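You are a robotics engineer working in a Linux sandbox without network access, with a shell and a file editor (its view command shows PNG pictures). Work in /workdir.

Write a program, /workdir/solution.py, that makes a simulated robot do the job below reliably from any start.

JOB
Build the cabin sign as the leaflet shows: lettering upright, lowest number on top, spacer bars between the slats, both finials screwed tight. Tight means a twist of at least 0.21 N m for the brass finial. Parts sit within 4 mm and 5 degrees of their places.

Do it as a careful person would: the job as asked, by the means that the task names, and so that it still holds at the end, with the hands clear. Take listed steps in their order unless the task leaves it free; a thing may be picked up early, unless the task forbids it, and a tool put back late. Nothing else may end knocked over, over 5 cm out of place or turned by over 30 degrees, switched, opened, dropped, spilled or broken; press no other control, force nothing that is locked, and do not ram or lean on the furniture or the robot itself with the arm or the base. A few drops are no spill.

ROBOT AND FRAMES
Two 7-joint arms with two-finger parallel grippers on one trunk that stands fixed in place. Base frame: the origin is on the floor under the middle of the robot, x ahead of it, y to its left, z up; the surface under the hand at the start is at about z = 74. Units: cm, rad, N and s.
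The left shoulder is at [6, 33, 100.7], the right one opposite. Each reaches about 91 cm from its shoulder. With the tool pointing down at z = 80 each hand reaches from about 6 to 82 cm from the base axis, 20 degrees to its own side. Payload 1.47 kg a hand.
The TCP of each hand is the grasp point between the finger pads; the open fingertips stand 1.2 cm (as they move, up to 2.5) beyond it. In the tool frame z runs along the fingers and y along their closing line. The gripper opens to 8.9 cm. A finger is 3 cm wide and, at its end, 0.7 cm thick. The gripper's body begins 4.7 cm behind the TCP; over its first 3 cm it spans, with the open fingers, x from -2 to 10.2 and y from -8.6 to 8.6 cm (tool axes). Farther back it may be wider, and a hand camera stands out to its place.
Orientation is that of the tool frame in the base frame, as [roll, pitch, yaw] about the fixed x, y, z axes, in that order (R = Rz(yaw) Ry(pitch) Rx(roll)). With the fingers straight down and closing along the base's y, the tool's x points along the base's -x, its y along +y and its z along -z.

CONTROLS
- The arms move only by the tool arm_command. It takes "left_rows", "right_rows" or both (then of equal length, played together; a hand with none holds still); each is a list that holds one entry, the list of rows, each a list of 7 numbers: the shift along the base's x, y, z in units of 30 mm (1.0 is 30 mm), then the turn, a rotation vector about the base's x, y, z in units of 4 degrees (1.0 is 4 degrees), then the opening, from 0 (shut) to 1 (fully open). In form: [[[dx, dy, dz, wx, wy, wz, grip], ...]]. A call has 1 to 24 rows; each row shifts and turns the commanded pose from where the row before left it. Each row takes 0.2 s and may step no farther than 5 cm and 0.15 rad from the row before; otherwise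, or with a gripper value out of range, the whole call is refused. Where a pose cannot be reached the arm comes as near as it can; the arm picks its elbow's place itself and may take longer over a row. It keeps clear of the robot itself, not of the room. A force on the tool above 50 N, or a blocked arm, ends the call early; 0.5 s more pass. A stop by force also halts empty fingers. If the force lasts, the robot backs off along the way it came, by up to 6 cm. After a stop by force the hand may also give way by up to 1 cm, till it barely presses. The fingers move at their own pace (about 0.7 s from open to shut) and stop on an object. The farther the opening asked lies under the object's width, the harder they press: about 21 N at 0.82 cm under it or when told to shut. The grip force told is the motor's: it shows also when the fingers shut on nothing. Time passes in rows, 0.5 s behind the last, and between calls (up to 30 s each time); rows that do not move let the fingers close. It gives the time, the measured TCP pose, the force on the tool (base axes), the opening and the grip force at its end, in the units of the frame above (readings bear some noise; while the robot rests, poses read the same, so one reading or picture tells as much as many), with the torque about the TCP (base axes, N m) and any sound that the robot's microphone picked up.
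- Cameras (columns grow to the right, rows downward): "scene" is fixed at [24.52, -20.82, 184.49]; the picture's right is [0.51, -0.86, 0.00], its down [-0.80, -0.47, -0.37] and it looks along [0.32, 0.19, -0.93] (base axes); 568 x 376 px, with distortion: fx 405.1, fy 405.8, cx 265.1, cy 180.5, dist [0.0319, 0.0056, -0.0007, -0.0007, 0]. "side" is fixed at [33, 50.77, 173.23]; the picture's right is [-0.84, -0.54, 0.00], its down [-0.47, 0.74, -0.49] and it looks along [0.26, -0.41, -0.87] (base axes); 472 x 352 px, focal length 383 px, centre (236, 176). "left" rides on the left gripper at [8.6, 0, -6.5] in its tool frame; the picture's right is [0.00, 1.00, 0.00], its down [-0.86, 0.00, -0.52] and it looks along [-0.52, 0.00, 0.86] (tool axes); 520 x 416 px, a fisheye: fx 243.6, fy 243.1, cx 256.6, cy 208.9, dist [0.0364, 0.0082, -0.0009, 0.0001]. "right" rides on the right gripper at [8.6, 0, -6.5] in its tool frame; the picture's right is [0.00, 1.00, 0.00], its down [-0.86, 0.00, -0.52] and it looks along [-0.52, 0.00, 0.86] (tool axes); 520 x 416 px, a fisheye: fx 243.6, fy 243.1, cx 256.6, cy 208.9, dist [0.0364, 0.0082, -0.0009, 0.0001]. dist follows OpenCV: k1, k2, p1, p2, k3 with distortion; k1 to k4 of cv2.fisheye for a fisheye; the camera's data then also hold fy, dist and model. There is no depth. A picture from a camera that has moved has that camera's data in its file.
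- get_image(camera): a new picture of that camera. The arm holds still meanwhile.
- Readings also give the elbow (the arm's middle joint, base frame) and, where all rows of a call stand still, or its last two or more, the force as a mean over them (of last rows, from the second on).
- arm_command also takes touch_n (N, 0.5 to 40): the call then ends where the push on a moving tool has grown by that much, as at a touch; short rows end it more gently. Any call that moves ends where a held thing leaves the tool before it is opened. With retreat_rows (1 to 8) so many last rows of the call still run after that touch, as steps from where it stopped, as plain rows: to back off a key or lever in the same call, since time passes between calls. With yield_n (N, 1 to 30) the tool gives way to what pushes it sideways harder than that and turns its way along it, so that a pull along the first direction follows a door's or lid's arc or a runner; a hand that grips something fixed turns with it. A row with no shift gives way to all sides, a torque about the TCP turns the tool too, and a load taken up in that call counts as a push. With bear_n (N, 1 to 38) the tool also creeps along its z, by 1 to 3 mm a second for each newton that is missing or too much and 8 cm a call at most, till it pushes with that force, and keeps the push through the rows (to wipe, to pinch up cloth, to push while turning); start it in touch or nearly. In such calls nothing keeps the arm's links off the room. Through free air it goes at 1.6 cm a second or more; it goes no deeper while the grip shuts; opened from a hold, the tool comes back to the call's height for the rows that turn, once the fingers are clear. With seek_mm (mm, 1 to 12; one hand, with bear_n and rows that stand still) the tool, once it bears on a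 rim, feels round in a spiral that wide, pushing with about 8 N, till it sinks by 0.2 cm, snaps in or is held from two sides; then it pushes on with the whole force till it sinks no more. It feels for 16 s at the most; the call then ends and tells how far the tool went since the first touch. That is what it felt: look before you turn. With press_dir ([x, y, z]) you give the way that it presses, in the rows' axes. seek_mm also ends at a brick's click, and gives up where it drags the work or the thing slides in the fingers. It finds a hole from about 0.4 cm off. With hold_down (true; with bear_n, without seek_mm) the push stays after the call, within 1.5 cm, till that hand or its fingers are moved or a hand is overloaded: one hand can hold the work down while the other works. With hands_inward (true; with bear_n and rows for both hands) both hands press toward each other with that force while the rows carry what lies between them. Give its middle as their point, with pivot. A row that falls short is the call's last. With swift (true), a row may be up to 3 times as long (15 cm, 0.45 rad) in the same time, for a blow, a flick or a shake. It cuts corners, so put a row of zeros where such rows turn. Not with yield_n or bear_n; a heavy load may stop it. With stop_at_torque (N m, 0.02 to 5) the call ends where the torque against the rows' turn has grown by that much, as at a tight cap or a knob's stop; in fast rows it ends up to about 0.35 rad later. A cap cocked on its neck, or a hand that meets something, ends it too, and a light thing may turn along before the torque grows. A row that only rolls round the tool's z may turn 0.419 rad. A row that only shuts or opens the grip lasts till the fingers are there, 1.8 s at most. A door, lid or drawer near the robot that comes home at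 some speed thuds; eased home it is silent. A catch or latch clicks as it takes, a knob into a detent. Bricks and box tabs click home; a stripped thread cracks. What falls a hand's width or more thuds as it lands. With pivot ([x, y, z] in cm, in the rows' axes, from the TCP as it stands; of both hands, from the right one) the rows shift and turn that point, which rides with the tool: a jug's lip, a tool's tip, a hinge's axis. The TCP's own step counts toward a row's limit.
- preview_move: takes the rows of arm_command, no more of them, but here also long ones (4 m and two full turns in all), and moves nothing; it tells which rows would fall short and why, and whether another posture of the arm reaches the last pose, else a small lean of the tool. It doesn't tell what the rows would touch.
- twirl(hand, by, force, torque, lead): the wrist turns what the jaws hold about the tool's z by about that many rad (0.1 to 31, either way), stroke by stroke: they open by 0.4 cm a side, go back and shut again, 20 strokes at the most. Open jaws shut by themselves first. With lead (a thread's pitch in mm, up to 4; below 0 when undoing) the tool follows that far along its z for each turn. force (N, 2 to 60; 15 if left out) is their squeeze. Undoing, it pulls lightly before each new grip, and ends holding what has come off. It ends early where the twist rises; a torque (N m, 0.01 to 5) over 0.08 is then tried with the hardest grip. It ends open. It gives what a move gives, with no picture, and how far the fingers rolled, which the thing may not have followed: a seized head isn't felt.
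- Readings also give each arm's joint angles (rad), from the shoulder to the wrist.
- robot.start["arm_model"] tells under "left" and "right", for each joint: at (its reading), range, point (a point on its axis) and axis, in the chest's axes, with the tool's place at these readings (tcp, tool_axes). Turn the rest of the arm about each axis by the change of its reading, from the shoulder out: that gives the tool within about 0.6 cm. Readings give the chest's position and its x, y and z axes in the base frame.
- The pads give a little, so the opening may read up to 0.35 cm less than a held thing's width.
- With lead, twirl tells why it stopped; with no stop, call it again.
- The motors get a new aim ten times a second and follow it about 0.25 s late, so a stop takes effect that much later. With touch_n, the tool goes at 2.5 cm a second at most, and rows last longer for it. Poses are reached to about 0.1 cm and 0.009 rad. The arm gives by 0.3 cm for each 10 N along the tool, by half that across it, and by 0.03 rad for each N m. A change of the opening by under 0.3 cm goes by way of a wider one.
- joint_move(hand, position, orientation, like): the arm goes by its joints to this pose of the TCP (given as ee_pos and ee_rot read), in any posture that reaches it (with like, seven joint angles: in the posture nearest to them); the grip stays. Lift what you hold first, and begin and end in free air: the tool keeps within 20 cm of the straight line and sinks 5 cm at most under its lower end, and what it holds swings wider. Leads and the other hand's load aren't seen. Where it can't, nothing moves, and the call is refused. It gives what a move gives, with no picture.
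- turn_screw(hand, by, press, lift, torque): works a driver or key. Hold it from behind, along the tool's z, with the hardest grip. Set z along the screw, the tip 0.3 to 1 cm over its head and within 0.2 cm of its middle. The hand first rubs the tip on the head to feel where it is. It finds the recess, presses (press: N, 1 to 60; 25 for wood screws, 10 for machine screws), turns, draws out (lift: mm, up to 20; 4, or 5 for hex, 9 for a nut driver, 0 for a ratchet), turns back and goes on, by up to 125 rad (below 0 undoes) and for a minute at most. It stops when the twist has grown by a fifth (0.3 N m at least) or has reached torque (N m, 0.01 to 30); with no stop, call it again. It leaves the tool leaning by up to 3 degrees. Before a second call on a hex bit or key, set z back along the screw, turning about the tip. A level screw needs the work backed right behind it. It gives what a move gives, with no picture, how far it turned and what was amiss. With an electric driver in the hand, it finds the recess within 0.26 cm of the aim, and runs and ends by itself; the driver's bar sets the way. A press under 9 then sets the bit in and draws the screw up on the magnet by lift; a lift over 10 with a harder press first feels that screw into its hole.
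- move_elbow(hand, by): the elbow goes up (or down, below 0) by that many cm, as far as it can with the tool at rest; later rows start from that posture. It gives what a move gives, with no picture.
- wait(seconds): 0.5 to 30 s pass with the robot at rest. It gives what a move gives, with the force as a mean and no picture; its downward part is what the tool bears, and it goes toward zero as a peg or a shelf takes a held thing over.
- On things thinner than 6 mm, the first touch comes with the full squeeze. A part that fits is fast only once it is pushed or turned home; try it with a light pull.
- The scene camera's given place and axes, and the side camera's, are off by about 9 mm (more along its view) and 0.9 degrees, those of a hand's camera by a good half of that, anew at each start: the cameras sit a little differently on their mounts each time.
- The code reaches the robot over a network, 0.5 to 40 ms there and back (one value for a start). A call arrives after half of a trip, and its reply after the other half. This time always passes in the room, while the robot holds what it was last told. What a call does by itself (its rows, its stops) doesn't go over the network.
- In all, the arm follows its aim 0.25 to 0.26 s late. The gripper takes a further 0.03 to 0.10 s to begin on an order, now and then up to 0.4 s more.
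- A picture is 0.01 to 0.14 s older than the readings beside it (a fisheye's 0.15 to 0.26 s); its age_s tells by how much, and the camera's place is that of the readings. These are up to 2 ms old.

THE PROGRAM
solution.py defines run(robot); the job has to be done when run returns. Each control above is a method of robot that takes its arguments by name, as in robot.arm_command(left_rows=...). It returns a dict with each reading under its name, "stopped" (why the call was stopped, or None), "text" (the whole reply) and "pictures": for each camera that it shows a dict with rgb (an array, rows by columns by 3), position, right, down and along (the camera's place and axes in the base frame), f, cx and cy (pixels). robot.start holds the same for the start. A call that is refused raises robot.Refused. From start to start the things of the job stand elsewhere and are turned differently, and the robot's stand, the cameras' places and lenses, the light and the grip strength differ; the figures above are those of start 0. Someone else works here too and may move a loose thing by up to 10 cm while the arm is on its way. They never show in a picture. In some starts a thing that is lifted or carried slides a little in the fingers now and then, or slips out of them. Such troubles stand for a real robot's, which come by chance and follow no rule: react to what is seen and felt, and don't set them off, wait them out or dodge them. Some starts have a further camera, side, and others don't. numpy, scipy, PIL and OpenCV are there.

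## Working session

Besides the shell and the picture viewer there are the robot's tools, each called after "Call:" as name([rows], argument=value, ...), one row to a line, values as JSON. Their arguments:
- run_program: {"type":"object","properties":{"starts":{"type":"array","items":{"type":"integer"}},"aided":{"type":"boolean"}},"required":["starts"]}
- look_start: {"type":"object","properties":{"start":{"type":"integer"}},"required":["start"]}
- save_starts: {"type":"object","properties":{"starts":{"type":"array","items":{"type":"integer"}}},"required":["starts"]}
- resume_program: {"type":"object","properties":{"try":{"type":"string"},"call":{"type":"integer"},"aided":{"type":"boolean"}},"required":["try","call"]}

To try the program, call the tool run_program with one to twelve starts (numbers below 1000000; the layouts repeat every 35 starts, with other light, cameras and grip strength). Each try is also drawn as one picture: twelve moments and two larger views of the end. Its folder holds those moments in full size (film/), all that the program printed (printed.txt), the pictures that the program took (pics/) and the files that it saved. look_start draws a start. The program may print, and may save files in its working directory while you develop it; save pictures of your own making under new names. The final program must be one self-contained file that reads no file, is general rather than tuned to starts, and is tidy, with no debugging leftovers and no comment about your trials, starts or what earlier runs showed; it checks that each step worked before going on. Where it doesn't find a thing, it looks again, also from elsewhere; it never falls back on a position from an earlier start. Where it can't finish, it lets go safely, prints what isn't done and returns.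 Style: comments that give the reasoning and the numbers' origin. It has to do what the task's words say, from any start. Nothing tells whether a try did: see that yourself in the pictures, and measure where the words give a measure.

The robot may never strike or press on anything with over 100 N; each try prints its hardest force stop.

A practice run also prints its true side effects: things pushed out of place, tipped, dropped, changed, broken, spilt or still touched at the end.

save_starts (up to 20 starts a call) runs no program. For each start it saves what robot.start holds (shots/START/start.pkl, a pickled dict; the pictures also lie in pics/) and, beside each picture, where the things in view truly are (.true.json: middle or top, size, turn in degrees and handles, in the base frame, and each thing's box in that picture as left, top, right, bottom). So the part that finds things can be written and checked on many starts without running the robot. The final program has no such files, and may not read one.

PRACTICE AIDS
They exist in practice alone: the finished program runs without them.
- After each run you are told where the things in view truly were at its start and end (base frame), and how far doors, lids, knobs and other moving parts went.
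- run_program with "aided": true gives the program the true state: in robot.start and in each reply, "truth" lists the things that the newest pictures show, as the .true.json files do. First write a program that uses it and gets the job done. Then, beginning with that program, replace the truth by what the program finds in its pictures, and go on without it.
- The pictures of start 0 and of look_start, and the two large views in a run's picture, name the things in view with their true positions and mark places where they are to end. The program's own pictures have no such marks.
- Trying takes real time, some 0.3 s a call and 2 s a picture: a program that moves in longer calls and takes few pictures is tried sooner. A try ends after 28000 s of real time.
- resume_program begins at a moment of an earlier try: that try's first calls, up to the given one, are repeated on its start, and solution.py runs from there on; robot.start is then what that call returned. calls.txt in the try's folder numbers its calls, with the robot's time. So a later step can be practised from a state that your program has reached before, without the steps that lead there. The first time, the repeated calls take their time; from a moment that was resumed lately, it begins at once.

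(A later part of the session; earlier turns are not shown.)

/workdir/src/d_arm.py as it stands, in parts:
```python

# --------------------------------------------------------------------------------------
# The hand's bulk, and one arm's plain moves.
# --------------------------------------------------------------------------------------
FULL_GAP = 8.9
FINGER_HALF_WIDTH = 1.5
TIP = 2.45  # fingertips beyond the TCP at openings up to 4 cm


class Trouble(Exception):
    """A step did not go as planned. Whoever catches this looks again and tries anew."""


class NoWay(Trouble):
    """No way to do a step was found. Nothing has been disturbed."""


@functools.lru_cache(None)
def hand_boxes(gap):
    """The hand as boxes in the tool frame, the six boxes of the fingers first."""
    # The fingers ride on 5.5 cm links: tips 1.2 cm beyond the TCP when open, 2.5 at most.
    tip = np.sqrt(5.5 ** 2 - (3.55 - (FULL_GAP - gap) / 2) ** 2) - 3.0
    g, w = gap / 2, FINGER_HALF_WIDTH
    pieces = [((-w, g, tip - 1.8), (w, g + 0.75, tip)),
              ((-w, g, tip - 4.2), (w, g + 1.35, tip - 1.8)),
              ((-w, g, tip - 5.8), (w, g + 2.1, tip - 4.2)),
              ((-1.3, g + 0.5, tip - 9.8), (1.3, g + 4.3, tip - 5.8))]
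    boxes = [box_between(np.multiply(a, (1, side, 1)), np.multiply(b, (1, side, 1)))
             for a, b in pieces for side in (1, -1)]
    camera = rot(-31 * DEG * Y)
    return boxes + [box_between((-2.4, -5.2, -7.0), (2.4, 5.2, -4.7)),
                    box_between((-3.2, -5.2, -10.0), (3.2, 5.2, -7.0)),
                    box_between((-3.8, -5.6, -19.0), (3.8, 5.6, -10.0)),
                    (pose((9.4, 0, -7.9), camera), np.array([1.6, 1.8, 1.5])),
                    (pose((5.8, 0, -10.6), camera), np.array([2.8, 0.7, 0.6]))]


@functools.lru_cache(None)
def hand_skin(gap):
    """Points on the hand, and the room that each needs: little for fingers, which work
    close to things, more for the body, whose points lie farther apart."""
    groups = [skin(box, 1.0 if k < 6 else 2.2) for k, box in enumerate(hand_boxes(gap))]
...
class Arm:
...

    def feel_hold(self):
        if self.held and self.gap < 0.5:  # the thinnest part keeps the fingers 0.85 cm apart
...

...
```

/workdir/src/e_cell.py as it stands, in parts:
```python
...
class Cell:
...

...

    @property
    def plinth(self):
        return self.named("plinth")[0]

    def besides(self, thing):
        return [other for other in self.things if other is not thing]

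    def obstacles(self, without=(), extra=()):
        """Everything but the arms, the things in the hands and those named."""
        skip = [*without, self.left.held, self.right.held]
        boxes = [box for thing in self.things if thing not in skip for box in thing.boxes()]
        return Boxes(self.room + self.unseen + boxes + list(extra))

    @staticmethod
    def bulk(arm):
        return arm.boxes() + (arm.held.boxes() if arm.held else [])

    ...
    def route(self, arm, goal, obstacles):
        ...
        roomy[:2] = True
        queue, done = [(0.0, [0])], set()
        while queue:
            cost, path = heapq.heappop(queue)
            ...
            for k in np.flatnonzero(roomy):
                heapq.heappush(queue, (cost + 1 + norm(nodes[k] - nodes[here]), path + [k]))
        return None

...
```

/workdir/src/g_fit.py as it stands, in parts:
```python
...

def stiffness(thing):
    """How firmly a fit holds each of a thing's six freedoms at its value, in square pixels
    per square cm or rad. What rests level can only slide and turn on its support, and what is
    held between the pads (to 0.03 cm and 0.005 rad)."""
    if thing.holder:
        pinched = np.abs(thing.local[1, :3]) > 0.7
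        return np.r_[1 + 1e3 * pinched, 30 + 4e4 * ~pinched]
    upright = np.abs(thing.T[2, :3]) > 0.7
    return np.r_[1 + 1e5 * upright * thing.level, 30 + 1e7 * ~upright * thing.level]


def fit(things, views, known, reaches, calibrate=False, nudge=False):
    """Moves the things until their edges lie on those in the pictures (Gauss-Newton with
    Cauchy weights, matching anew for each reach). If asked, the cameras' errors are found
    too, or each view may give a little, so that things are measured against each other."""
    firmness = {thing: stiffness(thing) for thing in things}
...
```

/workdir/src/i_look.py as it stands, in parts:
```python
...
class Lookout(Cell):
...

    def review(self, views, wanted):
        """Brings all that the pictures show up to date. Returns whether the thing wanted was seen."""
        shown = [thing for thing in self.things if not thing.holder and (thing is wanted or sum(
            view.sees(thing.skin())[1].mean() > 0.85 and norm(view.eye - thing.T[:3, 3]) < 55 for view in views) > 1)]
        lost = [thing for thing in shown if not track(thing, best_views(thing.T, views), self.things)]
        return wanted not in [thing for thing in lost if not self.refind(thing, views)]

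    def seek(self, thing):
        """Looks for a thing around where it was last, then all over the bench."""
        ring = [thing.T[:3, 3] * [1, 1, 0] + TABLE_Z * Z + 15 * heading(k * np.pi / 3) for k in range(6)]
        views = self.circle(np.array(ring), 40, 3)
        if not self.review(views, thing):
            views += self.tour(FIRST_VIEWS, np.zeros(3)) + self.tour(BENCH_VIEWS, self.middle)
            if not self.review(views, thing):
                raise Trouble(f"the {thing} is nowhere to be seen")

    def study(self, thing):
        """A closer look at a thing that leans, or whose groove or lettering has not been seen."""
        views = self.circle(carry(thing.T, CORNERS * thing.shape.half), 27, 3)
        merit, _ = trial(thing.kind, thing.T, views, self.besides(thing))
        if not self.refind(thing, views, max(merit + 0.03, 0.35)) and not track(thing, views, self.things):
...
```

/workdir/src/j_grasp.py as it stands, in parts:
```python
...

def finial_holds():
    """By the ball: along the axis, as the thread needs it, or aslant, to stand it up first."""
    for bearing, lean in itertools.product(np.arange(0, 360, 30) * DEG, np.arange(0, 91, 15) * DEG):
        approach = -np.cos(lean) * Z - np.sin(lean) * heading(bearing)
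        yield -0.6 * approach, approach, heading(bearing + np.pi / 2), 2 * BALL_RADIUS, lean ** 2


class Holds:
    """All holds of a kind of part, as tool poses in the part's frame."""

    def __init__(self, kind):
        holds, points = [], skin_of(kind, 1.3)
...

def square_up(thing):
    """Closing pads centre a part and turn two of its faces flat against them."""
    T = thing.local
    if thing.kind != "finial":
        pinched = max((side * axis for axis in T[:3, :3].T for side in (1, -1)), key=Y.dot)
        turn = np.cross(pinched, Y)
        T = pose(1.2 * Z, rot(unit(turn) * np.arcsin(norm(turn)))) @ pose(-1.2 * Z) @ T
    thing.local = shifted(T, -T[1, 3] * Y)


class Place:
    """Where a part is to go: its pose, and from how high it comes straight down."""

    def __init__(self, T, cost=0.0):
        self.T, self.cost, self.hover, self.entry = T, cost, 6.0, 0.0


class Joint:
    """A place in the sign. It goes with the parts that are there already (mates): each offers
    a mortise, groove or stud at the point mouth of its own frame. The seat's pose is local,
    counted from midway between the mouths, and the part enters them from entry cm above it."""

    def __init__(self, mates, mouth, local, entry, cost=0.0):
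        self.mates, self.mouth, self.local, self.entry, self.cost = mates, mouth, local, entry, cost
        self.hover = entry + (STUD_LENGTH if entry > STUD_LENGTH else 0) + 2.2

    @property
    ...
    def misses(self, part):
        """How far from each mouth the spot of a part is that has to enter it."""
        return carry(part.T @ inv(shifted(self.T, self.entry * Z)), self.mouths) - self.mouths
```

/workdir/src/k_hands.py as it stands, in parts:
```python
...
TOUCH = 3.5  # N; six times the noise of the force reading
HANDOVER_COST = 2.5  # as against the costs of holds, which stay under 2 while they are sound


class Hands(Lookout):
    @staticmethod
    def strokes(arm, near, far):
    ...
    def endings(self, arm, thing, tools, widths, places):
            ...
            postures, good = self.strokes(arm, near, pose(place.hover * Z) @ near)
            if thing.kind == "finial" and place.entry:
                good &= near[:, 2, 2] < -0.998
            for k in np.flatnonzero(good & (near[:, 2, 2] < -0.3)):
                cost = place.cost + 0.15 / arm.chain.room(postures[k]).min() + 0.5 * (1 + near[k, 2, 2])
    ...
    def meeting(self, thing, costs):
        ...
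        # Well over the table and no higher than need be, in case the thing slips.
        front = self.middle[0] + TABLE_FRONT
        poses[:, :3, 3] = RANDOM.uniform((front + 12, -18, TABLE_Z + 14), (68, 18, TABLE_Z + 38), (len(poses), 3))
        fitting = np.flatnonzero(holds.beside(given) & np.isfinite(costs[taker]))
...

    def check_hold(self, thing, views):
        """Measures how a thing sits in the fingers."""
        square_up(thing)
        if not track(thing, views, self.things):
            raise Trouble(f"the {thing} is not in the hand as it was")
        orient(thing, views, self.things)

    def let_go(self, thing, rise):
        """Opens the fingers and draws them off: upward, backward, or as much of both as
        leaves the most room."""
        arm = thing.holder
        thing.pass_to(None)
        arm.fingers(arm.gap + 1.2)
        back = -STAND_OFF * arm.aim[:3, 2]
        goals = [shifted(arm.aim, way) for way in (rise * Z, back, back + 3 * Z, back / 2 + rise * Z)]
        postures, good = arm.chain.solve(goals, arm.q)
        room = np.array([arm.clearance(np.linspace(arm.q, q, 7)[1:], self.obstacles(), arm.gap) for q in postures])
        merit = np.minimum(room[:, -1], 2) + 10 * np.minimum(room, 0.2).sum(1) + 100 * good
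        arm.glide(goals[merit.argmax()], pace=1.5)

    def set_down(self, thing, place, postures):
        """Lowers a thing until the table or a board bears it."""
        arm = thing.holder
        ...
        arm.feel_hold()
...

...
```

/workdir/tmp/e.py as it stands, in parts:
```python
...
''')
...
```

View /workdir/tmp/a.png

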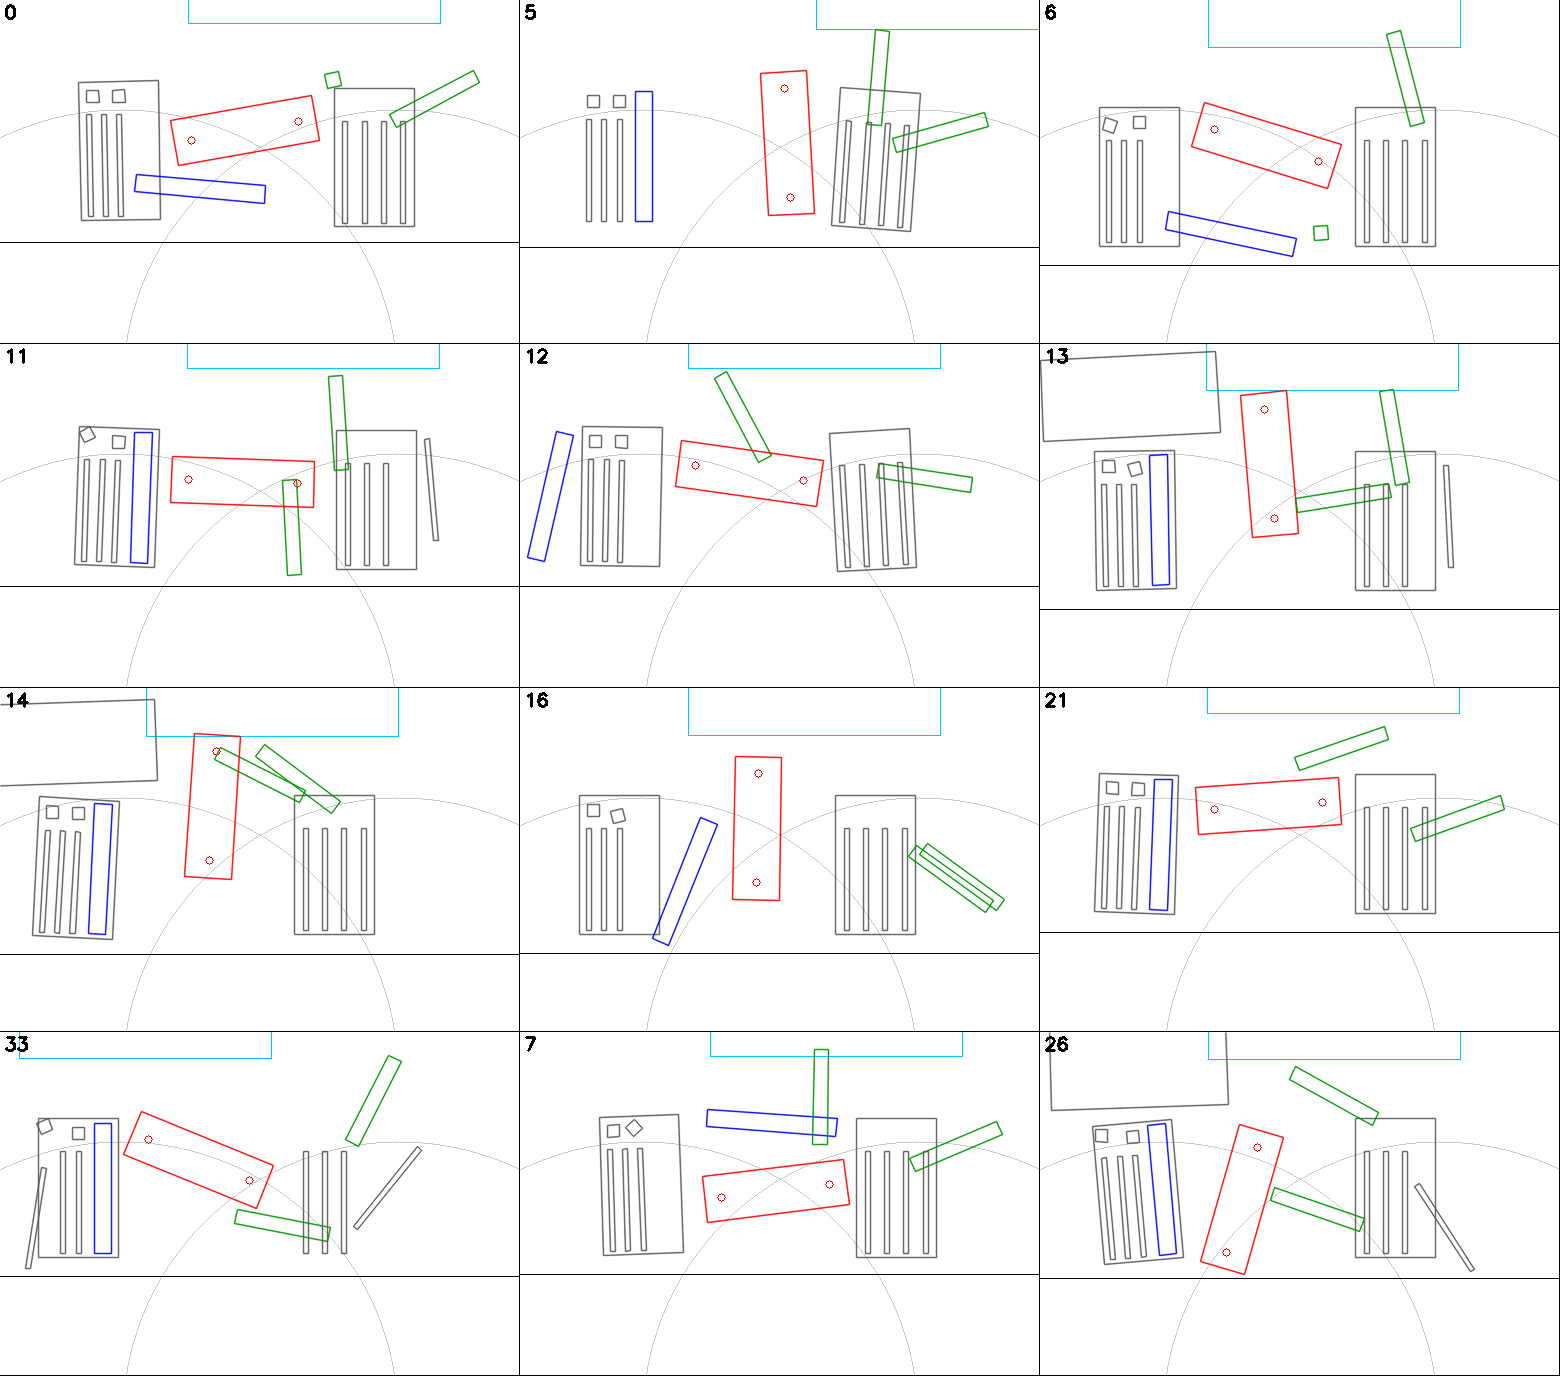

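```bash
cd /workdir/dev && cp -r ../src ../tmp/src_ctx3 && python - <<'E'
from ed import *
# --- fit: finial priors
fun('g_fit.py','stiffness','''
def stiffness(thing):
    """How firmly a fit holds each of a thing's six freedoms at its value, in square pixels
    per square cm or rad. What rests level can only slide and turn on its support, and what is
    held between the pads (to 0.03 cm and 0.005 rad). A finial's turn doesn't show."""
    if thing.holder:
        pinched = np.abs(thing.local[1, :3]) > 0.7
        firm = np.r_[1 + 1e3 * pinched, 30 + 4e4 * ~pinched]
    else:
        upright = np.abs(thing.T[2, :3]) > 0.7
        firm = np.r_[1 + 1e5 * upright * thing.level, 30 + 1e7 * ~upright * thing.level]
    if thing.kind == "finial":
        firm = np.r_[(10, 10, 40, 1e3, 1e3) if thing.holder else firm[:5], 1e7]
    return firm
''')
# --- holds
fun('j_grasp.py','finial_holds','''
def finial_holds():
    """By the ball: along the axis, as the thread needs it, or aslant, to fetch it from far
    out or to stand it up. Aslant, the ball is near the fingers' corner, which spares the table."""
    for bearing, lean in itertools.product(np.arange(0, 360, 15) * DEG, np.arange(0, 61, 15) * DEG):
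        approach = -np.cos(lean) * Z - np.sin(lean) * heading(bearing)
        closing = heading(bearing + np.pi / 2)
        for deep, aside in ((1.5, 0.6), (1.5, -0.6)) if lean > 0.6 else ((0.6, 0),):
            point = aside * np.cross(closing, approach) - deep * approach
            yield point, approach, closing, 2 * BALL_RADIUS, lean ** 2
''')
fun('j_grasp.py','square_up','''
def square_up(thing):
    """Closing pads centre a part and turn two of its faces flat against them."""
    T = thing.local
    if thing.kind != "finial":
        pinched = max((side * axis for axis in T[:3, :3].T for side in (1, -1)), key=Y.dot)
        turn = np.cross(pinched, Y)
        T = pose(1.2 * Z, rot(unit(turn) * np.arcsin(norm(turn)))) @ pose(-1.2 * Z) @ T
    thing.local = shifted(T, -T[1, 3] * Y)


def straighten(finial):
    """Pictures tell the lean of a finial in the hand only to 3 degrees or so. One that leans
    by little more is taken to be straight, with its foot where it was seen."""
    T = finial.local
    if T[2, 2] < -np.cos(6 * DEG):
        finial.local = pose(carry(T, -BALL_HEIGHT * Z) - BALL_HEIGHT * Z, axes(-Z, T[:3, 0]))
''')
fun('j_grasp.py','Place','''
class Place:
    """Where a part is to go: its pose, and from how high it comes straight down."""
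    hover, screwed = 6.0, False

    def __init__(self, local, cost=0.0):
        self.local, self.cost = local, cost

    @property
    def T(self):
        return self.local

    def tool(self, part, height):
        """The tool's pose that puts the part in its fingers so high above the place."""
        return shifted(self.T @ inv(part.local), height * Z)
''')
sub('j_grasp.py','class Joint:','class Joint(Place):')
sub('j_grasp.py','''    def __init__(self, mates, mouth, local, entry, cost=0.0):
        self.mates, self.mouth, self.local, self.entry, self.cost = mates, mouth, local, entry, cost
''','''    def __init__(self, mates, mouth, local, entry, screwed=False):
        super().__init__(local)
        self.mates, self.mouth, self.entry, self.screwed = mates, mouth, entry, screwed
        # What goes into the grooves has to pass the studs beside them first.
''')
sub('j_grasp.py','''        return carry(part.T @ inv(shifted(self.T, self.entry * Z)), self.mouths) - self.mouths''','''        return carry(part.T @ inv(shifted(self.T, self.entry * Z)), self.mouths) - self.mouths

    def seats(self, part):
        """Whether a part sits here within the job's 4 mm and 5 degrees."""
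        shift, turn = apart(part.T, self.T)
        return shift < 0.4 and (turn < 5 * DEG or self.screwed)''')
# --- arm
sub('d_arm.py','''    def feel_hold(self):''','''    def roll(self, angle, step, **options):
        """Turns about the tool's z, clockwise as seen from the wrist. Returns why it stopped."""
        count = int(np.ceil(abs(angle) / step))
        stopped = self.rows([(np.zeros(3), self.aim[:3, 2] * angle / count)] * count, **options)
        self.aim = self.tool.copy()
        return stopped

    def weigh(self):
        """The downward force on the tool, to about 0.2 N."""
        self.call("wait", seconds=1.0)
        return -self.force[2]

    def feel_hold(self):''')
# --- cell
sub('e_cell.py','''        queue, done = [(0.0, [0])], set()
''','''        # A load is kept over the table if that can be done.
        overboard = arm.chain.forward(nodes)[0][:, 0, 3] < (self.front + 8 if arm.held else -99)
        queue, done = [(0.0, [0])], set()
''')
sub('e_cell.py','''                heapq.heappush(queue, (cost + 1 + norm(nodes[k] - nodes[here]), path + [k]))''','''                step = 1 + norm(nodes[k] - nodes[here]) + 5 * overboard[k]
                heapq.heappush(queue, (cost + step, path + [k]))''')
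sub('e_cell.py','''    def besides(self, thing):''','''    @property
    def front(self):
        return self.middle[0] + TABLE_FRONT

    @property
    def loose(self):
        """The parts that lie about."""
        return [thing for thing in self.things
                if thing.kind not in HEAVY and not thing.built and not thing.holder]

    def sign_box(self, half_width):
        """The room above the plinth that the sign takes."""
        half = np.array([SPAN + POST_WIDTH / 2, half_width, (POST_HEIGHT + STUD_LENGTH) / 2])
        return self.plinth.T @ pose((PLINTH[2] / 2 + half[2]) * Z), half

    def besides(self, thing):''')
# --- look: the sign goes with the plinth
fun('i_look.py','review','''
    def review(self, views, wanted):
        """Brings all that the pictures show up to date. Returns whether the one wanted was seen."""
        def in_view(thing):
            return sum(view.sees(thing.skin())[1].mean() > 0.85
                       and norm(view.eye - thing.T[:3, 3]) < 55 for view in views) > 1

        before = self.plinth.T
        shown = [thing for thing in self.things
                 if not thing.holder and not thing.built and (thing is wanted or in_view(thing))]
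        lost = [thing for thing in shown
                if not track(thing, best_views(thing.T, views), self.things)]
        lost = [thing for thing in lost if not self.refind(thing, views)]
        if apart(before, self.plinth.T)[0] > 0.3 or apart(before, self.plinth.T)[1] > 0.02:
            for part in self.things:
                if part.built:
                    part.local = self.plinth.T @ inv(before) @ part.T
        print("   review", wanted, wanted.T[:3, 3], wanted.level, "lost", *lost)
        return wanted not in lost
''')
# --- hands
sub('k_hands.py','''            if thing.kind == "finial" and place.entry:
                good &= near[:, 2, 2] < -0.998
''','''            if place.screwed:  # upright, and with nearly a whole turn of the wrist ahead
                good &= (near[:, 2, 2] < -0.999) & (postures[:, 0, 6] > 2.3)
''')
sub('k_hands.py','''        front = self.middle[0] + TABLE_FRONT
        poses[:, :3, 3] = RANDOM.uniform((front + 12, -18, TABLE_Z + 14), (68, 18, TABLE_Z + 38), (len(poses), 3))''','''        poses[:, :3, 3] = RANDOM.uniform((self.front + 12, -18, TABLE_Z + 14),
                                         (68, 18, TABLE_Z + 38), (len(poses), 3))''')
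sub('k_hands.py','''        square_up(thing)
        arm.glide(shifted(arm.aim, STAND_OFF * Z), pace=0.8)
''','''        square_up(thing)
        self.lift(arm, STAND_OFF)

    def lift(self, arm, rise):
        """Takes a load straight up, and all the way out if it is within the sign."""
        points, (T, half) = arm.held.skin(), self.sign_box(POST_WIDTH / 2)
        if Boxes([(T, half)]).distance(points).min() < 0:
            top = T[2, 3] + (-1 if arm.held.kind == "post" else 1) * half[2]
            rise = max(rise, top + 2 - points[:, 2].min())
        if arm.line(shifted(arm.aim, rise * Z), pace=0.8, touch_n=SNAG):
            raise Trouble(f"the {arm.held} is caught on something")
        arm.feel_hold()
''')
sub('k_hands.py','''HANDOVER_COST =''','''SNAG = 12.0  # N; far more than any part weighs
HANDOVER_COST =''')
fun('k_hands.py','check_hold','''
    def check_hold(self, thing, views):
        """Measures how a thing sits in the fingers. It may have swung round between the pads."""
        thing.holder.feel_hold()
        square_up(thing)
        before = thing.local
        for swung in np.array([0, 12, -12, 25, -25, 40, -40, 55, -55, 70, -70]) * DEG:
            thing.local = pose(1.2 * Z, rot(swung * Y)) @ pose(-1.2 * Z) @ before
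            if track(thing, views, self.things):
                return orient(thing, views, self.things)
        thing.local = before
        raise Trouble(f"the {thing} is not in the hand as it was")
''')
fun('k_hands.py','let_go','''
    def let_go(self, thing, rise):
        arm = thing.holder
        thing.pass_to(None)
        arm.fingers(arm.gap + 1.2)
        self.draw_off(arm, rise)

    def draw_off(self, arm, rise):
        """Takes an empty hand upward, backward, or as much of both as leaves the most room."""
        back = -STAND_OFF * arm.aim[:3, 2]
        goals = [shifted(arm.aim, way) for way in (rise * Z, back, back + 3 * Z, back / 2 + rise * Z)]
        postures, good = arm.chain.solve(goals, arm.q)
        room = np.array([arm.clearance(np.linspace(arm.q, q, 7)[1:], self.obstacles(), arm.gap)
                         for q in postures])
        merit = np.minimum(room[:, -1], 2) + 10 * np.minimum(room, 0.2).sum(1) + 100 * good
        arm.glide(goals[merit.argmax()], pace=1.5)
''')
fun('k_hands.py','set_down','''
    def set_down(self, thing, place, postures):
        """Lowers a thing until the table bears it."""
        arm = thing.holder
        self.travel(arm, place.tool(thing, place.hover), postures[1], postures)
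        with contextlib.suppress(Trouble):  # what cannot be seen is set down by feel alone
            self.check_hold(thing, [self.look(arm)])
        if strayed(arm.tool, place.tool(thing, place.hover)):
            return
        arm.correct(place.tool(thing, place.hover))
        if not arm.line(place.tool(thing, 0.5), pace=0.5, touch_n=TOUCH):
            arm.line(place.tool(thing, -0.4), pace=0.1, touch_n=TOUCH)
        arm.feel_hold()
        self.let_go(thing, place.hover)
        thing.local, thing.level = place.T, True
        if not track(thing, [self.look(arm)], self.things):
            self.seek(thing)

    def free_places(self, thing, keep_off):
        """Places on the bare table with room for the fingers, near the thing and the robot."""
        width, length = np.sort(thing.shape.half)[1:]
        # The table's front left corner is rounded off, and the rack stands to its right.
        low, high = self.middle + (TABLE_FRONT + 4, -54, 0), self.middle + (TABLE_BACK, 42, 0)
        spots = RANDOM.uniform(low, high, (8000, 3)) + (TABLE_Z + 0.4) * Z
        ways = unit(RANDOM.normal(size=spots.shape) * [1, 1, 0])
        lines = spots[:, None] + np.linspace(-length, length, 9)[:, None] * ways[:, None]
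        boxes = [box for other in self.besides(thing) for box in other.boxes()]
        room = Boxes([*boxes, self.room[-1], *keep_off]).distance(lines.reshape(-1, 3))
        room = room.reshape(-1, 9).min(1) - width
        reach = np.array([norm((spots - arm.chain.shoulder)[:, :2]) for arm in self.arms])
        good = ((lines > low) & (lines < high))[..., :2].all((1, 2)) & (room > 2) & (reach.min(0) < 62)
        cost = (norm(spots - thing.T[:3, 3]) / 40 + np.maximum(reach.max(0) - 60, 0) / 8
                + 6 / np.clip(room, 1, 12) + np.maximum(self.front + 12 - spots[:, 0], 0) / 8)
        rolls = {"finial": [0], "rail": [0, 180]}.get(thing.kind, [0, 90, 180, 270])
        lying = rot(90 * DEG * Y) if thing.kind == "post" else np.eye(3)
        places = []
        while good.any() and len(places) < 64:
            k = np.where(good, cost, np.inf).argmin()
            good &= (norm(spots - spots[k]) > 6) | (np.abs(ways @ ways[k]) < 0.85)
            for end, roll in itertools.product((1, -1), rolls):
                T = pose(spots[k], axes(Z, end * ways[k]) @ rot(roll * DEG * X) @ lying)
                places.append(Place(shifted(T, (TABLE_Z - thing.skin(T)[:, 2].min()) * Z), cost[k]))
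        return places

    def put_aside(self, thing, keep_off=()):
        print(f"laying the {thing} on a free spot")
        self.bring(thing, self.free_places(thing, keep_off), self.set_down)
''')
sub('k_hands.py','''class Hands(Lookout):
''','''def strayed(planned, wanted):
    """Whether a pose is too far from the one that was checked for room to go there unchecked."""
    shift, turn = apart(planned, wanted)
    return shift > 1.5 or turn > 0.1


class Hands(Lookout):
    handled = None  # the thing that was last reached for

''')
sub('k_hands.py','''        for _ in range(8):
            way = thing.holder''','''        self.handled = thing
        for _ in range(8):
            way = thing.holder''')
open('/workdir/src/l_site.py','w').write('''

# --------------------------------------------------------------------------------------
# Drawing the plinth within reach.
# --------------------------------------------------------------------------------------
# The plinth is wider than the fingers open, so it is towed by a corner of the shut fingers in
# one of its mortises. It follows like a trailer whose axle is this far behind the mortise.
TRAIL = 23.0
HOOK_DEPTH = 0.8  # the corner is 1.6 by 1.4 cm there, and can still turn in the mortise
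TOW_LIMIT = 22.0  # N; the plinth slides at 5 to 8


class Site(Hands):
    @functools.cached_property
    def upright_reach(self):
        """How far from its shoulder a hand gets, pointing down, above the finished sign."""
        radii, top = np.arange(40, 90, 0.5), TABLE_Z + 28
        foot = self.left.chain.shoulder * [1, 1, 0]
        near = np.array([pointing_down(foot + (radius, 0, top)) for radius in radii])
        return radii[self.strokes(self.left, near, pose(3 * Z) @ near)[1]].max()

    def awkwardness(self, ends, margin):
        """For N pairs of mortises: about how many extra handlings a sign on them takes."""
        shares = 0.5 + np.array([-SPAN, SPAN, -8, 8, -3, 3])[:, None] / (2 * SPAN)
        points = ends[:, :1] + shares * (ends[:, 1:] - ends[:, :1])
        beyond = np.array([norm((points - arm.chain.shoulder)[..., :2]) for arm in self.arms])
        beyond += margin - self.upright_reach
        studs, off_centre, centre = beyond[..., :2], beyond[..., 2:].min(2), beyond[..., 4:].min(2)
        # A finial needs an upright hand; it lies on the left, and else goes by way of the table.
        # A bar is held near its middle, or less well off centre, or goes from hand to hand.
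        never = np.maximum(np.c_[studs.min(0), off_centre.min(0)], 0).sum(1)
        return ((studs[0] > 0).sum(1) + (centre > 0).sum(0) + 2 * (off_centre > 0).sum(0)
                + 10 * (never > 0) + never)

    def room_map(self, things):
        """Over the table in steps of 1 cm from (0, -100): the distance to the nearest thing."""
        x, y = np.meshgrid(np.arange(130.0), np.arange(-100.0, 100))
        points = np.c_[x.ravel(), y.ravel(), np.full(x.size, TABLE_Z + 0.8)]
        boxes = Boxes([self.room[-1], *(box for thing in things for box in thing.boxes())])
        return np.minimum(boxes.distance(points).reshape(x.shape), x - self.front + 1.5)

    def next_pull(self, clearing_cost):
        """The first of up to three pulls that make the work easiest (beam search): the pairs
        of mortises along it, the towed one first. None if the plinth is best left alone."""
        def room(ends):
            along = unit(ends[:, 1] - ends[:, 0])[:, None]
            points = ends.mean(1)[:, None] + rim[:, :1] * along + rim[:, 1:2] * np.cross(Z, along)
            return sample(maps, points[..., :2] + (0, 100)).min(1)

        boards = [thing for thing in self.things if thing.kind in COVERED]
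        maps = np.dstack([self.room_map(boards), self.room_map(self.loose)])
        rim = skin((np.eye(4), PLINTH / 2 * [1, 1, 0]), 3.0)
        ends = carry(self.plinth.T, [[SPAN * X, -SPAN * X]])
        needed = np.minimum(room(ends) - 0.2, 1.5)
        best, plans, spent = (self.awkwardness(ends, 1.0)[0], None), [None], np.zeros(1)
        for _ in range(3):
            origin, end, way = np.reshape(np.mgrid[:len(ends), :2, :24], (3, -1))
            steps = np.array([heading(k * 15 * DEG) for k in range(24)])[way]
            path = [np.stack([ends[origin, end], ends[origin, 1 - end]], 1)]
            blocked, costs = np.zeros((len(origin), 2), bool), []
            for length in range(1, 21):
                towed, other = path[-1].transpose(1, 0, 2)
                back = unit(TRAIL * unit(other - towed) - steps)
                path.append(np.stack([towed + steps, towed + steps + 2 * SPAN * back], 1))
                blocked |= room(path[-1]) < needed
                costs.append(spent[origin] + 0.8 + length / 20 + blocked @ (99, clearing_cost)
                             + 99 * (length < 3))
            path, costs = np.array(path), np.array(costs)
            totals = costs.ravel() + self.awkwardness(path[1:].reshape(-1, 2, 3), 2.5)
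            kept = np.argsort(totals + RANDOM.random(len(totals)) * (totals > totals.min()) * 3)[:60]
            last, which = np.unravel_index(kept, costs.shape)
            plans = [path[:n + 2, k] if plans[origin[k]] is None else plans[origin[k]]
                     for n, k in zip(last, which)]
            ends, spent = path[last + 1, which], costs[last, which]
            best = min(best, (totals.min(), plans[0]), key=operator.itemgetter(0))
            DEBUG.append(("pull", round(totals.min(), 2), round(best[0], 2), *ends[0, :, :2]))
        return best[1]

    def tow(self, start, stop):
        """Hooks the mortise above the point start, and draws it over the point stop."""
        plinth, options = self.plinth, []
        mouth = carry(inv(plinth.T), start) + PLINTH[2] / 2 * Z
        hooks = np.array([pose(mouth, axes(-Z, heading(k * 20 * DEG)) @ rot(lean * DEG * Y))
                          @ pose((FINGER_HALF_WIDTH, 0, -TIP)) for k in range(18) for lean in (35, 45)])
        obstacles = self.obstacles([plinth])
        for arm in self.arms:
            near = plinth.T @ hooks
            down, good = self.strokes(arm, near, pose(STAND_OFF * Z) @ near)
            along, also = self.strokes(arm, near, pose(stop - start) @ near)
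            for k in np.flatnonzero(good & also):
                postures = np.vstack([down[k, 1], np.linspace(*along[k], 6)])
                room = arm.clearance(postures, obstacles, 0).min()
                if room > 0.8:
                    cost = 1 / arm.chain.room(postures).min() + 3 / room + 1 / postures[:, 3].min()
                    options.append((cost, arm, hooks[k], postures))
        if not options:
            raise NoWay("no hand can tow the plinth")
        _, arm, hook, postures = min(options, key=operator.itemgetter(0))
        self.handled, before = plinth, plinth.T
        self.travel(arm, shifted(plinth.T @ hook, STAND_OFF * Z), postures[0], postures)
        if not track(plinth, [self.look(arm)], self.things) or strayed(before, plinth.T):
            raise Trouble("the plinth is not where it was")
        arm.fingers(0)
        arm.correct(shifted(plinth.T @ hook, 1.5 * Z))
        arm.line(shifted(plinth.T @ hook, -HOOK_DEPTH * Z), pace=0.2, touch_n=TOUCH)
        print("   hooked", arm.tool[:3, 3] - (plinth.T @ hook)[:3, 3], arm.force)
        if arm.tool[2, 3] < (plinth.T @ hook)[2, 3] - HOOK_DEPTH / 2:
            arm.line(shifted(arm.aim, stop - start), pace=0.5, touch_n=TOW_LIMIT)
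            print("   towed", arm.tool[:3, 3] - (plinth.T @ hook)[:3, 3], "of", stop - start, arm.force)
            arm.line(shifted(arm.aim, 0.3 * unit(start - stop)))
        arm.glide(shifted(arm.aim, STAND_OFF * Z), pace=1.5)

    def prepare_site(self):
        """Draws the plinth as near as the work needs, with loose parts taken out of its way."""
        clearing_cost = 2.0
        for _ in range(8):
            path = self.next_pull(clearing_cost)
            if path is None:
                return
            sense = np.sign((path[0, 0] - path[0, 1]) @ self.plinth.T[:3, 0])
            poses = [pose(ends.mean(0), axes(Z, sense * (ends[0] - ends[1]))) for ends in path]
            swept = [(T, PLINTH / 2) for T in poses]
            in_way = [part for part in self.loose if Boxes(swept[1:]).distance(part.skin()).min()
                      < min(Boxes(swept[:1]).distance(part.skin()).min() - 0.3, 0.5)]
            if in_way:
                try:
                    self.put_aside(in_way[0], [(T, half + 2) for T, half in swept])
                except NoWay:
                    if in_way[0].holder or clearing_cost > 2:
                        raise
                    clearing_cost = 99
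                continue
            print(f"drawing the plinth {norm(path[-1, 0] - path[0, 0]):.0f} cm nearer")
            self.tow(path[0, 0], path[-1, 0])
            self.plinth.local = poses[-1]
            self.seek(self.plinth)
            print("   towed from", *path[0, :, :2], "aim", *path[-1, :, :2], "got", *carry(self.plinth.T, [sense * SPAN * X, -sense * SPAN * X])[:, :2])
''')
open('/workdir/src/m_sign.py','w').write('''

# --------------------------------------------------------------------------------------
# Building the sign.
# --------------------------------------------------------------------------------------
# The leaflet's order. The highest number goes in first, so that the lowest ends on top.
BOTTOM_UP = sorted(SLATS, key=SLATS.get, reverse=True)
ORDER = ["post", "post", BOTTOM_UP[0], *(kind for slat in BOTTOM_UP[1:] for kind in ("spacer", slat)),
         "rail", "finial", "finial"]
# The joints have about 0.1 cm of play a side, which is also what the pictures may be off by.
# So after two misses the aim is varied by that much, along and across the pads.
DITHERS = 0.1 * np.array([(0, 0), (0, 0), (1, 0), (-1, 0), (0, 1), (0, -1),
                          (2, 0), (-2, 0), (1, 1.5), (-1, -1.5), (-1, 1.5), (1, -1.5)])
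PITCH = 1.0  # mm: the studs are M6
TIGHT = 0.25  # N m: the 0.21 asked for, and twice the noise of the reading
TWIST = 0.3  # N m: what the finials are tightened to


class Builder(Site):
    def joints(self, kind):
        """The places in the sign that the next part of this kind may take."""
        posts, top = self.named("post", built=True), POST_HEIGHT / 2
        if kind == "post":
            joints = [Joint([self.plinth], (end * SPAN, 0, PLINTH[2] / 2),
                            pose(top * Z, axes(Z, -end * X)), TENON_LENGTH) for end in (-1, 1)]
        elif kind == "finial":
            sunk = STUD_LENGTH - RAIL[2]
            seats = [pose((BALL_HEIGHT - sunk) * Z, rot(k * 30 * DEG * Z)) for k in range(12)]
            joints = [Joint([post], (top + STUD_LENGTH) * Z, seat, sunk, screwed=True)
                      for post in posts for seat in seats]
        else:
            half = SHAPES[kind].half[2]
            if kind == "rail":
                mouth, entry = (top + STUD_LENGTH) * Z, STUD_LENGTH
            else:
                stack = sum(2 * part.shape.half[2] for part in self.things
                            if part.built and part.kind in (*SLATS, "spacer"))
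                mouth, entry = ((POST_WIDTH - GROOVE_DEPTH) / 2, 0, top), POST_HEIGHT - stack
            # Slats are lettered on both faces, and the other bars have no right way up.
            rolls = {"spacer": (0, 90, 180, 270), "rail": (0, 180)}.get(kind, [0])
            seats = [pose((half - entry) * Z, rot(yaw * Z) @ rot(roll * DEG * X))
                     for yaw in (0, np.pi) for roll in rolls]
            joints = [Joint(posts, mouth, seat, entry) for seat in seats]
        return [joint for joint in joints
                if all(apart(joint.T, part.T)[0] > 1 for part in self.named(kind, built=True))]

    def watch(self, thing, joint, postures):
        """Gives the other hand's camera a view of the joint, out of the working arm's way.
        A part can only slide along the pads, which shows best along their closing line; a
        finial is hidden from there."""
        arm, bar = thing.holder, len(joint.mates) > 1
        postures = list(np.linspace(*postures, 4))
        if joint.screwed:
            postures += [np.r_[postures[0][:6], roll] for roll in np.arange(-3, 3, 0.4)]
        side = arm.tool[:3, 0 if joint.screwed else 1]

        def wish(out):
            return 5 * np.abs(out[:, 2] - (0.7 if bar else 0.5)) - 2.5 * np.abs(out @ side)

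        spots = np.vstack([joint.mouths + rise * Z for rise in (-1, 0.5, 2)])
        try:
            self.aim_camera(arm.other, spots, 26 if bar else 22, wish,
                            [box for q in postures for box in arm.boxes(q)])
        except NoWay:
            self.park(arm.other)

    def measure(self, thing, joint):
        """Measures a part in the hand and its mates in the same pictures."""
        views = [self.look(arm) for arm in self.arms]
        self.check_hold(thing, views)
        for mate in joint.mates:
            if not track(mate, views, self.things):
                raise Trouble(f"the {mate} is not where it was")
        fit([thing, *joint.mates], views, self.things, (3, 2, 1.5), nudge=True)
        if joint.screwed:
            straighten(thing)
        print("   off", *joint.misses(thing), "turn", rotvec((inv(joint.T) @ thing.T)[:3, :3]) / DEG, "hold", thing.local[:3, 3])

    def fit_in(self, thing, joint, postures):
        """Takes a part in the hand to its joint, feels it in, and leaves it seated."""
        arm, planned = thing.holder, joint.tool(thing, 0)

        def line_up(height, aside=0):
            if strayed(planned, joint.tool(thing, 0)):
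                raise Trouble(f"the {thing} has shifted in the fingers")
            arm.correct(shifted(joint.tool(thing, height), aside))

        self.travel(arm, joint.tool(thing, joint.hover), postures[1], postures)
        self.watch(thing, joint, postures)
        self.measure(thing, joint)
        if strayed(planned, joint.tool(thing, 0)):
            return
        planned = joint.tool(thing, 0)
        line_up(joint.hover)
        for along, across in DITHERS:
            line_up(joint.entry + (1.2 if joint.screwed else 0.6))  # lower, a foot hides the stud
            self.measure(thing, joint)
            aside = along * np.cross(Z, arm.aim[:3, 1]) + across * arm.aim[:3, 1]
            line_up(joint.entry + 0.3, aside)
            print("   at 0.3", *joint.misses(thing))
            weight = arm.weigh() if joint.screwed else None
            arm.line(shifted(arm.aim, -1.0 * Z), pace=0.1, touch_n=TOUCH)
            print("   entered", *joint.misses(thing), arm.force, arm.moment)
            if joint.screwed:
                if joint.misses(thing)[0, 2] < -0.15 and self.start_thread(thing, weight):
                    return self.tighten(thing, joint)
            else:
                self.measure(thing, joint)  # a bar that is caught by one end tips in the fingers
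                if joint.misses(thing)[:, 2].max() < -0.35:
                    return self.seat(thing, joint)
            print(f"the {thing} did not go in; trying again")
            self.ease_out(thing, joint)
        raise Trouble(f"the {thing} does not go into its place")

    @staticmethod
    def ease_out(thing, joint):
        arm, rise = thing.holder, 0.5 - joint.misses(thing)[:, 2].min()
        arm.line(shifted(arm.aim, max(rise, 0.3) * Z), pace=0.3, touch_n=SNAG)

    def seat(self, thing, joint):
        """Lowers a part that has entered until it is borne, lets go, and sees how it sits."""
        arm = thing.holder
        for _ in range(5):
            if thing.T[2, 3] < joint.T[2, 3] + 0.8 or not arm.line(joint.tool(thing, 0.4), pace=0.5, touch_n=TOUCH):
                arm.line(joint.tool(thing, -0.25), pace=0.15, touch_n=TOUCH)
            arm.feel_hold()
            print("   seat", arm.force, arm.moment, thing.T[:3, 3] - joint.T[:3, 3])
            if thing.T[2, 3] < joint.T[2, 3] + 0.3:
                break
            self.measure(thing, joint)  # it rubs on the way, or has slid in the fingers
            goal = joint.tool(thing, thing.T[2, 3] - joint.T[2, 3] + 0.2)
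            if not strayed(arm.tool, goal):
                arm.correct(goal)
        else:
            raise Trouble(f"the {thing} sticks on its way down")
        self.let_go(thing, joint.hover)
        self.confirm(thing, joint)

    def confirm(self, thing, joint):
        thing.local, thing.level, thing.built = joint.T, True, True
        thing.level = joint.screwed
        views = [self.look(arm) for arm in self.arms]
        thing.built = track(thing, views, self.things) and joint.seats(thing)
        print("   built", thing.built, thing.T[:3, 3] - joint.T[:3, 3], rotvec((inv(joint.T) @ thing.T)[:3, :3]) / DEG)
        if not thing.built:
            raise Trouble(f"the {thing} is not seen to sit in its place")
        thing.local, thing.level = joint.T, True
        track(thing, views, self.things)

    @staticmethod
    def start_thread(finial, weight):
        """Turns a finial that sits on its stud as far as the wrist goes, with a light push.
        The thread has taken if a short lift then raises the post too, which weighs over 1 N.
        Until then the fingers must not open."""
        arm, start = finial.holder, finial.holder.q[6]
        foot = (carry(finial.T, -BALL_HEIGHT * Z) - arm.tool[:3, 3]).tolist()
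        arm.line(arm.aim, rest=2, bear_n=4)
        cocked = arm.roll(start - arm.chain.low[6] - 0.3, 0.3, bear_n=4, stop_at_torque=0.15, pivot=foot)
        if not cocked:
            arm.line(shifted(arm.aim, 0.4 * Z), pace=0.1)
            taken = arm.weigh() > weight + 0.8
            print("   pull", weight, arm.force)
            arm.line(shifted(arm.aim, -0.3 * Z), pace=0.1)
            if taken:
                return True
        print("   no thread", cocked)
        foot = (carry(finial.T, -BALL_HEIGHT * Z) - arm.tool[:3, 3]).tolist()
        arm.roll(arm.q[6] - start - 0.01, 0.3, bear_n=1.5, pivot=foot)
        return False

    def tighten(self, finial, joint):
        """Runs a started finial down, and then feels with the wrist that it holds the twist."""
        arm = finial.holder
        # Take it anew by its middle, so that the wrist turns about the stud.
        finial.pass_to(None)
        finial.built = True
        arm.fingers(2 * BALL_RADIUS + 1.2)
        arm.correct(pose(joint.T[:3, 3] + 1.0 * Z, axes(-Z, arm.tool[:3, 0])))
        for _ in range(6):  # a call gives two and a half turns, and the thread takes about six
            reply = arm.call("twirl", hand=arm.side, by=31, torque=TWIST, lead=PITCH)
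            print("   twirl", reply["stopped"], reply.get("fingers rolled"), reply.get("heard"), arm.tool[:3, 3] - joint.T[:3, 3])
            if reply["stopped"]:
                break
        arm.aim, arm.grip = arm.tool.copy(), arm.gap / FULL_GAP
        arm.fingers(0)
        twist = 0.0
        for _ in range(16):  # the wrist gives 0.03 rad for each N m, so the steps are short
            arm.roll(0.01, 0.01)
            twist = max(twist, arm.moment[2])
            print("   twist", arm.moment, arm.force, arm.q[6])
            if twist > TWIST - 0.02:
                break
        self.twists.append(twist)
        arm.fingers(2 * BALL_RADIUS + 1.6)
        self.draw_off(arm, 4.0)
        self.confirm(finial, joint)

    def lying_on(self, thing):
        """The loose parts that would be lifted along with a thing."""
        above = np.vstack([thing.skin(step=0.6) + rise * Z for rise in (1, 2.5, 4, 6)])
        return [part for part in self.loose if part is not thing
                and part.T[2, 3] > thing.T[2, 3] and Boxes(part.boxes()).distance(above).min() < -0.4]

    def mount(self, kind):
        """Fits one part of this kind, or else makes room for that."""
        parts = sorted(self.named(kind, built=False), key=lambda part:
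                       (not part.holder, len(self.lying_on(part)), norm(part.T[:2, 3])))
        site = Boxes([self.sign_box(POST_WIDTH)])
        in_way = [arm.held for arm in self.arms if arm.held] or self.lying_on(parts[0]) or [
            part for part in self.loose if site.distance(part.skin()).min() < 0]
        if in_way and in_way[0].kind != kind:
            return self.put_aside(in_way[0])
        if not in_way and not self.named("post", built=True):
            self.prepare_site()
        for part in in_way[:1] or parts:
            try:
                return self.bring(part, self.joints(kind), self.fit_in)
            except NoWay as reason:
                print(reason)
                if part.holder:
                    return self.put_aside(part)
        # It lies too awkwardly or is hemmed in: move it, or failing that a neighbour.
        reach = Boxes(parts[0].boxes())
        near = [part for part in self.loose if reach.distance(part.skin()).min() < 5]
        for part in sorted(near, key=lambda part: reach.distance(part.skin()).mean()):
            with contextlib.suppress(NoWay):
                return self.put_aside(part)
            if part.holder:
                break
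        parts[0].sure = False
        raise Trouble(f"no hand can get at the {parts[0]}")

    def recover(self, kind):
        """Gets both hands clear and finds out anew where the thing last handled is."""
        for arm in self.arms:
            arm.call("wait", seconds=1.0)  # what has fallen comes to rest
            arm.aim = arm.tool.copy()
            if arm.held and arm.gap < 0.5:
                arm.held.sure = False
                arm.held.pass_to(None)
            if arm.held:
                self.lift(arm, 0.5)
            elif arm.clearance(arm.q, self.obstacles(), arm.gap)[0] < 1.5:
                self.draw_off(arm, STAND_OFF)
        thing = self.handled or self.plinth
        self.seek(self.plinth if thing.holder else thing)
        for joint in self.joints(kind):
            if thing in self.loose and thing.kind == kind and joint.seats(thing):
                thing.local, thing.level, thing.built = joint.T, True, True

    def done(self):
        return sum(thing.built for thing in self.things)

    def build(self):
        for count, kind in enumerate(ORDER):
            upset = False
            for _ in range(10):
                try:
                    if upset:
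                        self.recover(kind)
                        upset = False
                    if self.done() <= count:
                        CHECKPOINT(self, kind)
                        self.mount(kind)
                except Trouble as trouble:
                    print(f"{trouble}")
                    upset = True
                if self.done() > count:
                    break
            else:
                raise Trouble("it has been tried ten times")


def run(robot):
    builder = Builder(robot)
    builder.twists = []
    RESTORE(builder)
    try:
        if not builder.things:
            builder.survey()
        builder.build()
        print("done", np.round(builder.twists, 2))
    except Trouble as trouble:
        print(f"giving up: {trouble}")
    for arm in builder.arms:
        with contextlib.suppress(Trouble):
            if arm.held:
                builder.put_aside(arm.held)
            builder.park(arm)
''')
E
cat > ../tmp/site.py <<'E'
exec(open('/workdir/dev/off.py').read()); exec(open('/workdir/dev/fake.py').read())
def world(s):
    c=Builder(Fake(s))
    for t in TT(s):
        k=kind_of(t)
        if not k or k=='post' and t['tilt']>5: continue
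        yaw=t['yaw']*DEG
        if 'board' in k: yaw=wrap(yaw+np.pi/2,np.pi)
        th=Thing(k,pose(t['centre'],rot(yaw*Z))); th.local=shifted(th.local,th.T[:3,3]-centre(th)); th.level=th.sure=True; c.things.append(th)
    c.furnish(c.named('slat board')[0].T,c.named('spacer board')[0].T); c.unseen=[]
    return c
if __name__=='__main__':
  for s in range(35):
    try: c=world(s)
    except IndexError: print(s,'no board'); continue
    t0=time.time(); e=carry(c.plinth.T,[[SPAN*X,-SPAN*X]]); DEBUG.clear(); p=c.next_pull(2.0)
    print(s,c.upright_reach,round(c.awkwardness(e,1)[0],1),None if p is None else (p[0,0,:2],(p[-1,0]-p[0,0])[:2]),[float(d[1]) for d in DEBUG],'%.1fs'%(time.time()-t0))
E
cd /workdir/tmp && mv site.py sitetest.py && OMP_NUM_THREADS=1 python sitetest.py | sed 's/array//g'
```

```text
0 65.0 18.5 (([69.16, -9.1 ]), ([-19.,   0.])) [3.75, 4.15, 5.0] 0.7s
1 65.0 0.0 None [1.0, 1.9, 2.85] 0.7s
2 65.0 0.0 None [0.95, 1.9, 2.85] 0.7s
3 65.0 0.0 None [0.95, 1.9, 2.85] 0.7s
4 65.0 17.2 (([44.4 , -7.78]), ([-15.45,   4.14])) [1.6, 2.35, 3.3] 0.6s
5 no board
6 65.0 4.0 (([59.6 , -4.33]), ([-7.73, -2.07])) [1.2, 2.0, 2.95] 0.6s
7 65.0 1.0 None [1.35, 2.1, 3.05] 0.6s
8 65.0 19.4 (([ 47.9 , -10.27]), ([ 0., 11.])) [16.66, 3.5, 4.45] 0.7s
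9 65.0 1.0 None [1.35, 2.1, 3.05] 0.6s
10 65.0 1.0 None [1.2, 2.0, 2.95] 0.6s
11 65.0 5.0 (([64.75, -8.79]), ([-5.8 ,  1.55])) [4.1, 2.25, 3.2] 0.6s
12 65.0 20.6 (([65.39, -5.47]), ([-13.52,   3.62])) [15.52, 2.5, 3.3] 0.6s
13 65.0 31.1 (([56.45,  6.27]), ([-9.66, -2.59])) [14.84, 2.55, 3.5] 0.6s
14 65.0 31.0 (([56.83, 12.21]), ([-11.26,  -6.5 ])) [14.54, 2.65, 3.6] 0.6s
15 65.0 1.0 None [1.95, 2.15, 2.95] 0.6s
16 65.0 24.8 (([51.6 ,  5.73]), ([-6.36,  6.36])) [16.19, 3.75, 5.8] 0.7s
17 65.0 0.0 None [0.95, 1.9, 2.85] 0.7s
18 65.0 0.0 None [0.95, 1.9, 2.85] 0.6s
19 65.0 1.0 None [1.95, 1.9, 2.85] 0.6s
20 65.0 0.0 None [0.95, 1.9, 2.85] 0.6s
21 65.0 26.4 (([70.81, -5.37]), ([-17.39,   4.66])) [16.51, 2.75, 3.6] 0.6s
22 65.0 0.0 None [0.95, 1.9, 2.85] 0.6s
23 65.0 0.0 None [0.95, 1.9, 2.85] 0.6s
24 65.0 15.9 (([47.32, -1.09]), ([ 0.78, -2.9 ])) [16.12, 2.1, 3.05] 0.6s
25 65.0 11.1 (([61.58, -1.13]), ([-2.9 ,  0.78])) [0.95, 1.9, 2.85] 0.6s
26 65.0 18.5 (([70.6 , 10.32]), ([ -2.85, -10.63])) [18.39, 2.75, 3.5] 0.6s
27 65.0 0.0 None [0.95, 1.9, 2.85] 0.6s
28 65.0 0.0 None [0.95, 1.9, 2.85] 0.6s
29 65.0 12.7 (([67.4 , -9.56]), ([-16.,   0.])) [1.6, 2.35, 3.2] 0.6s
30 65.0 0.0 None [0.95, 1.9, 2.85] 0.6s
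31 65.0 0.0 None [0.95, 1.9, 2.85] 0.6s
32 65.0 18.4 (([48.48,  2.35]), ([ 0., -3.])) [15.59, 2.15, 3.1] 0.6s
33 no board
34 65.0 0.0 None [0.95, 1.9, 2.85] 0.6s
```

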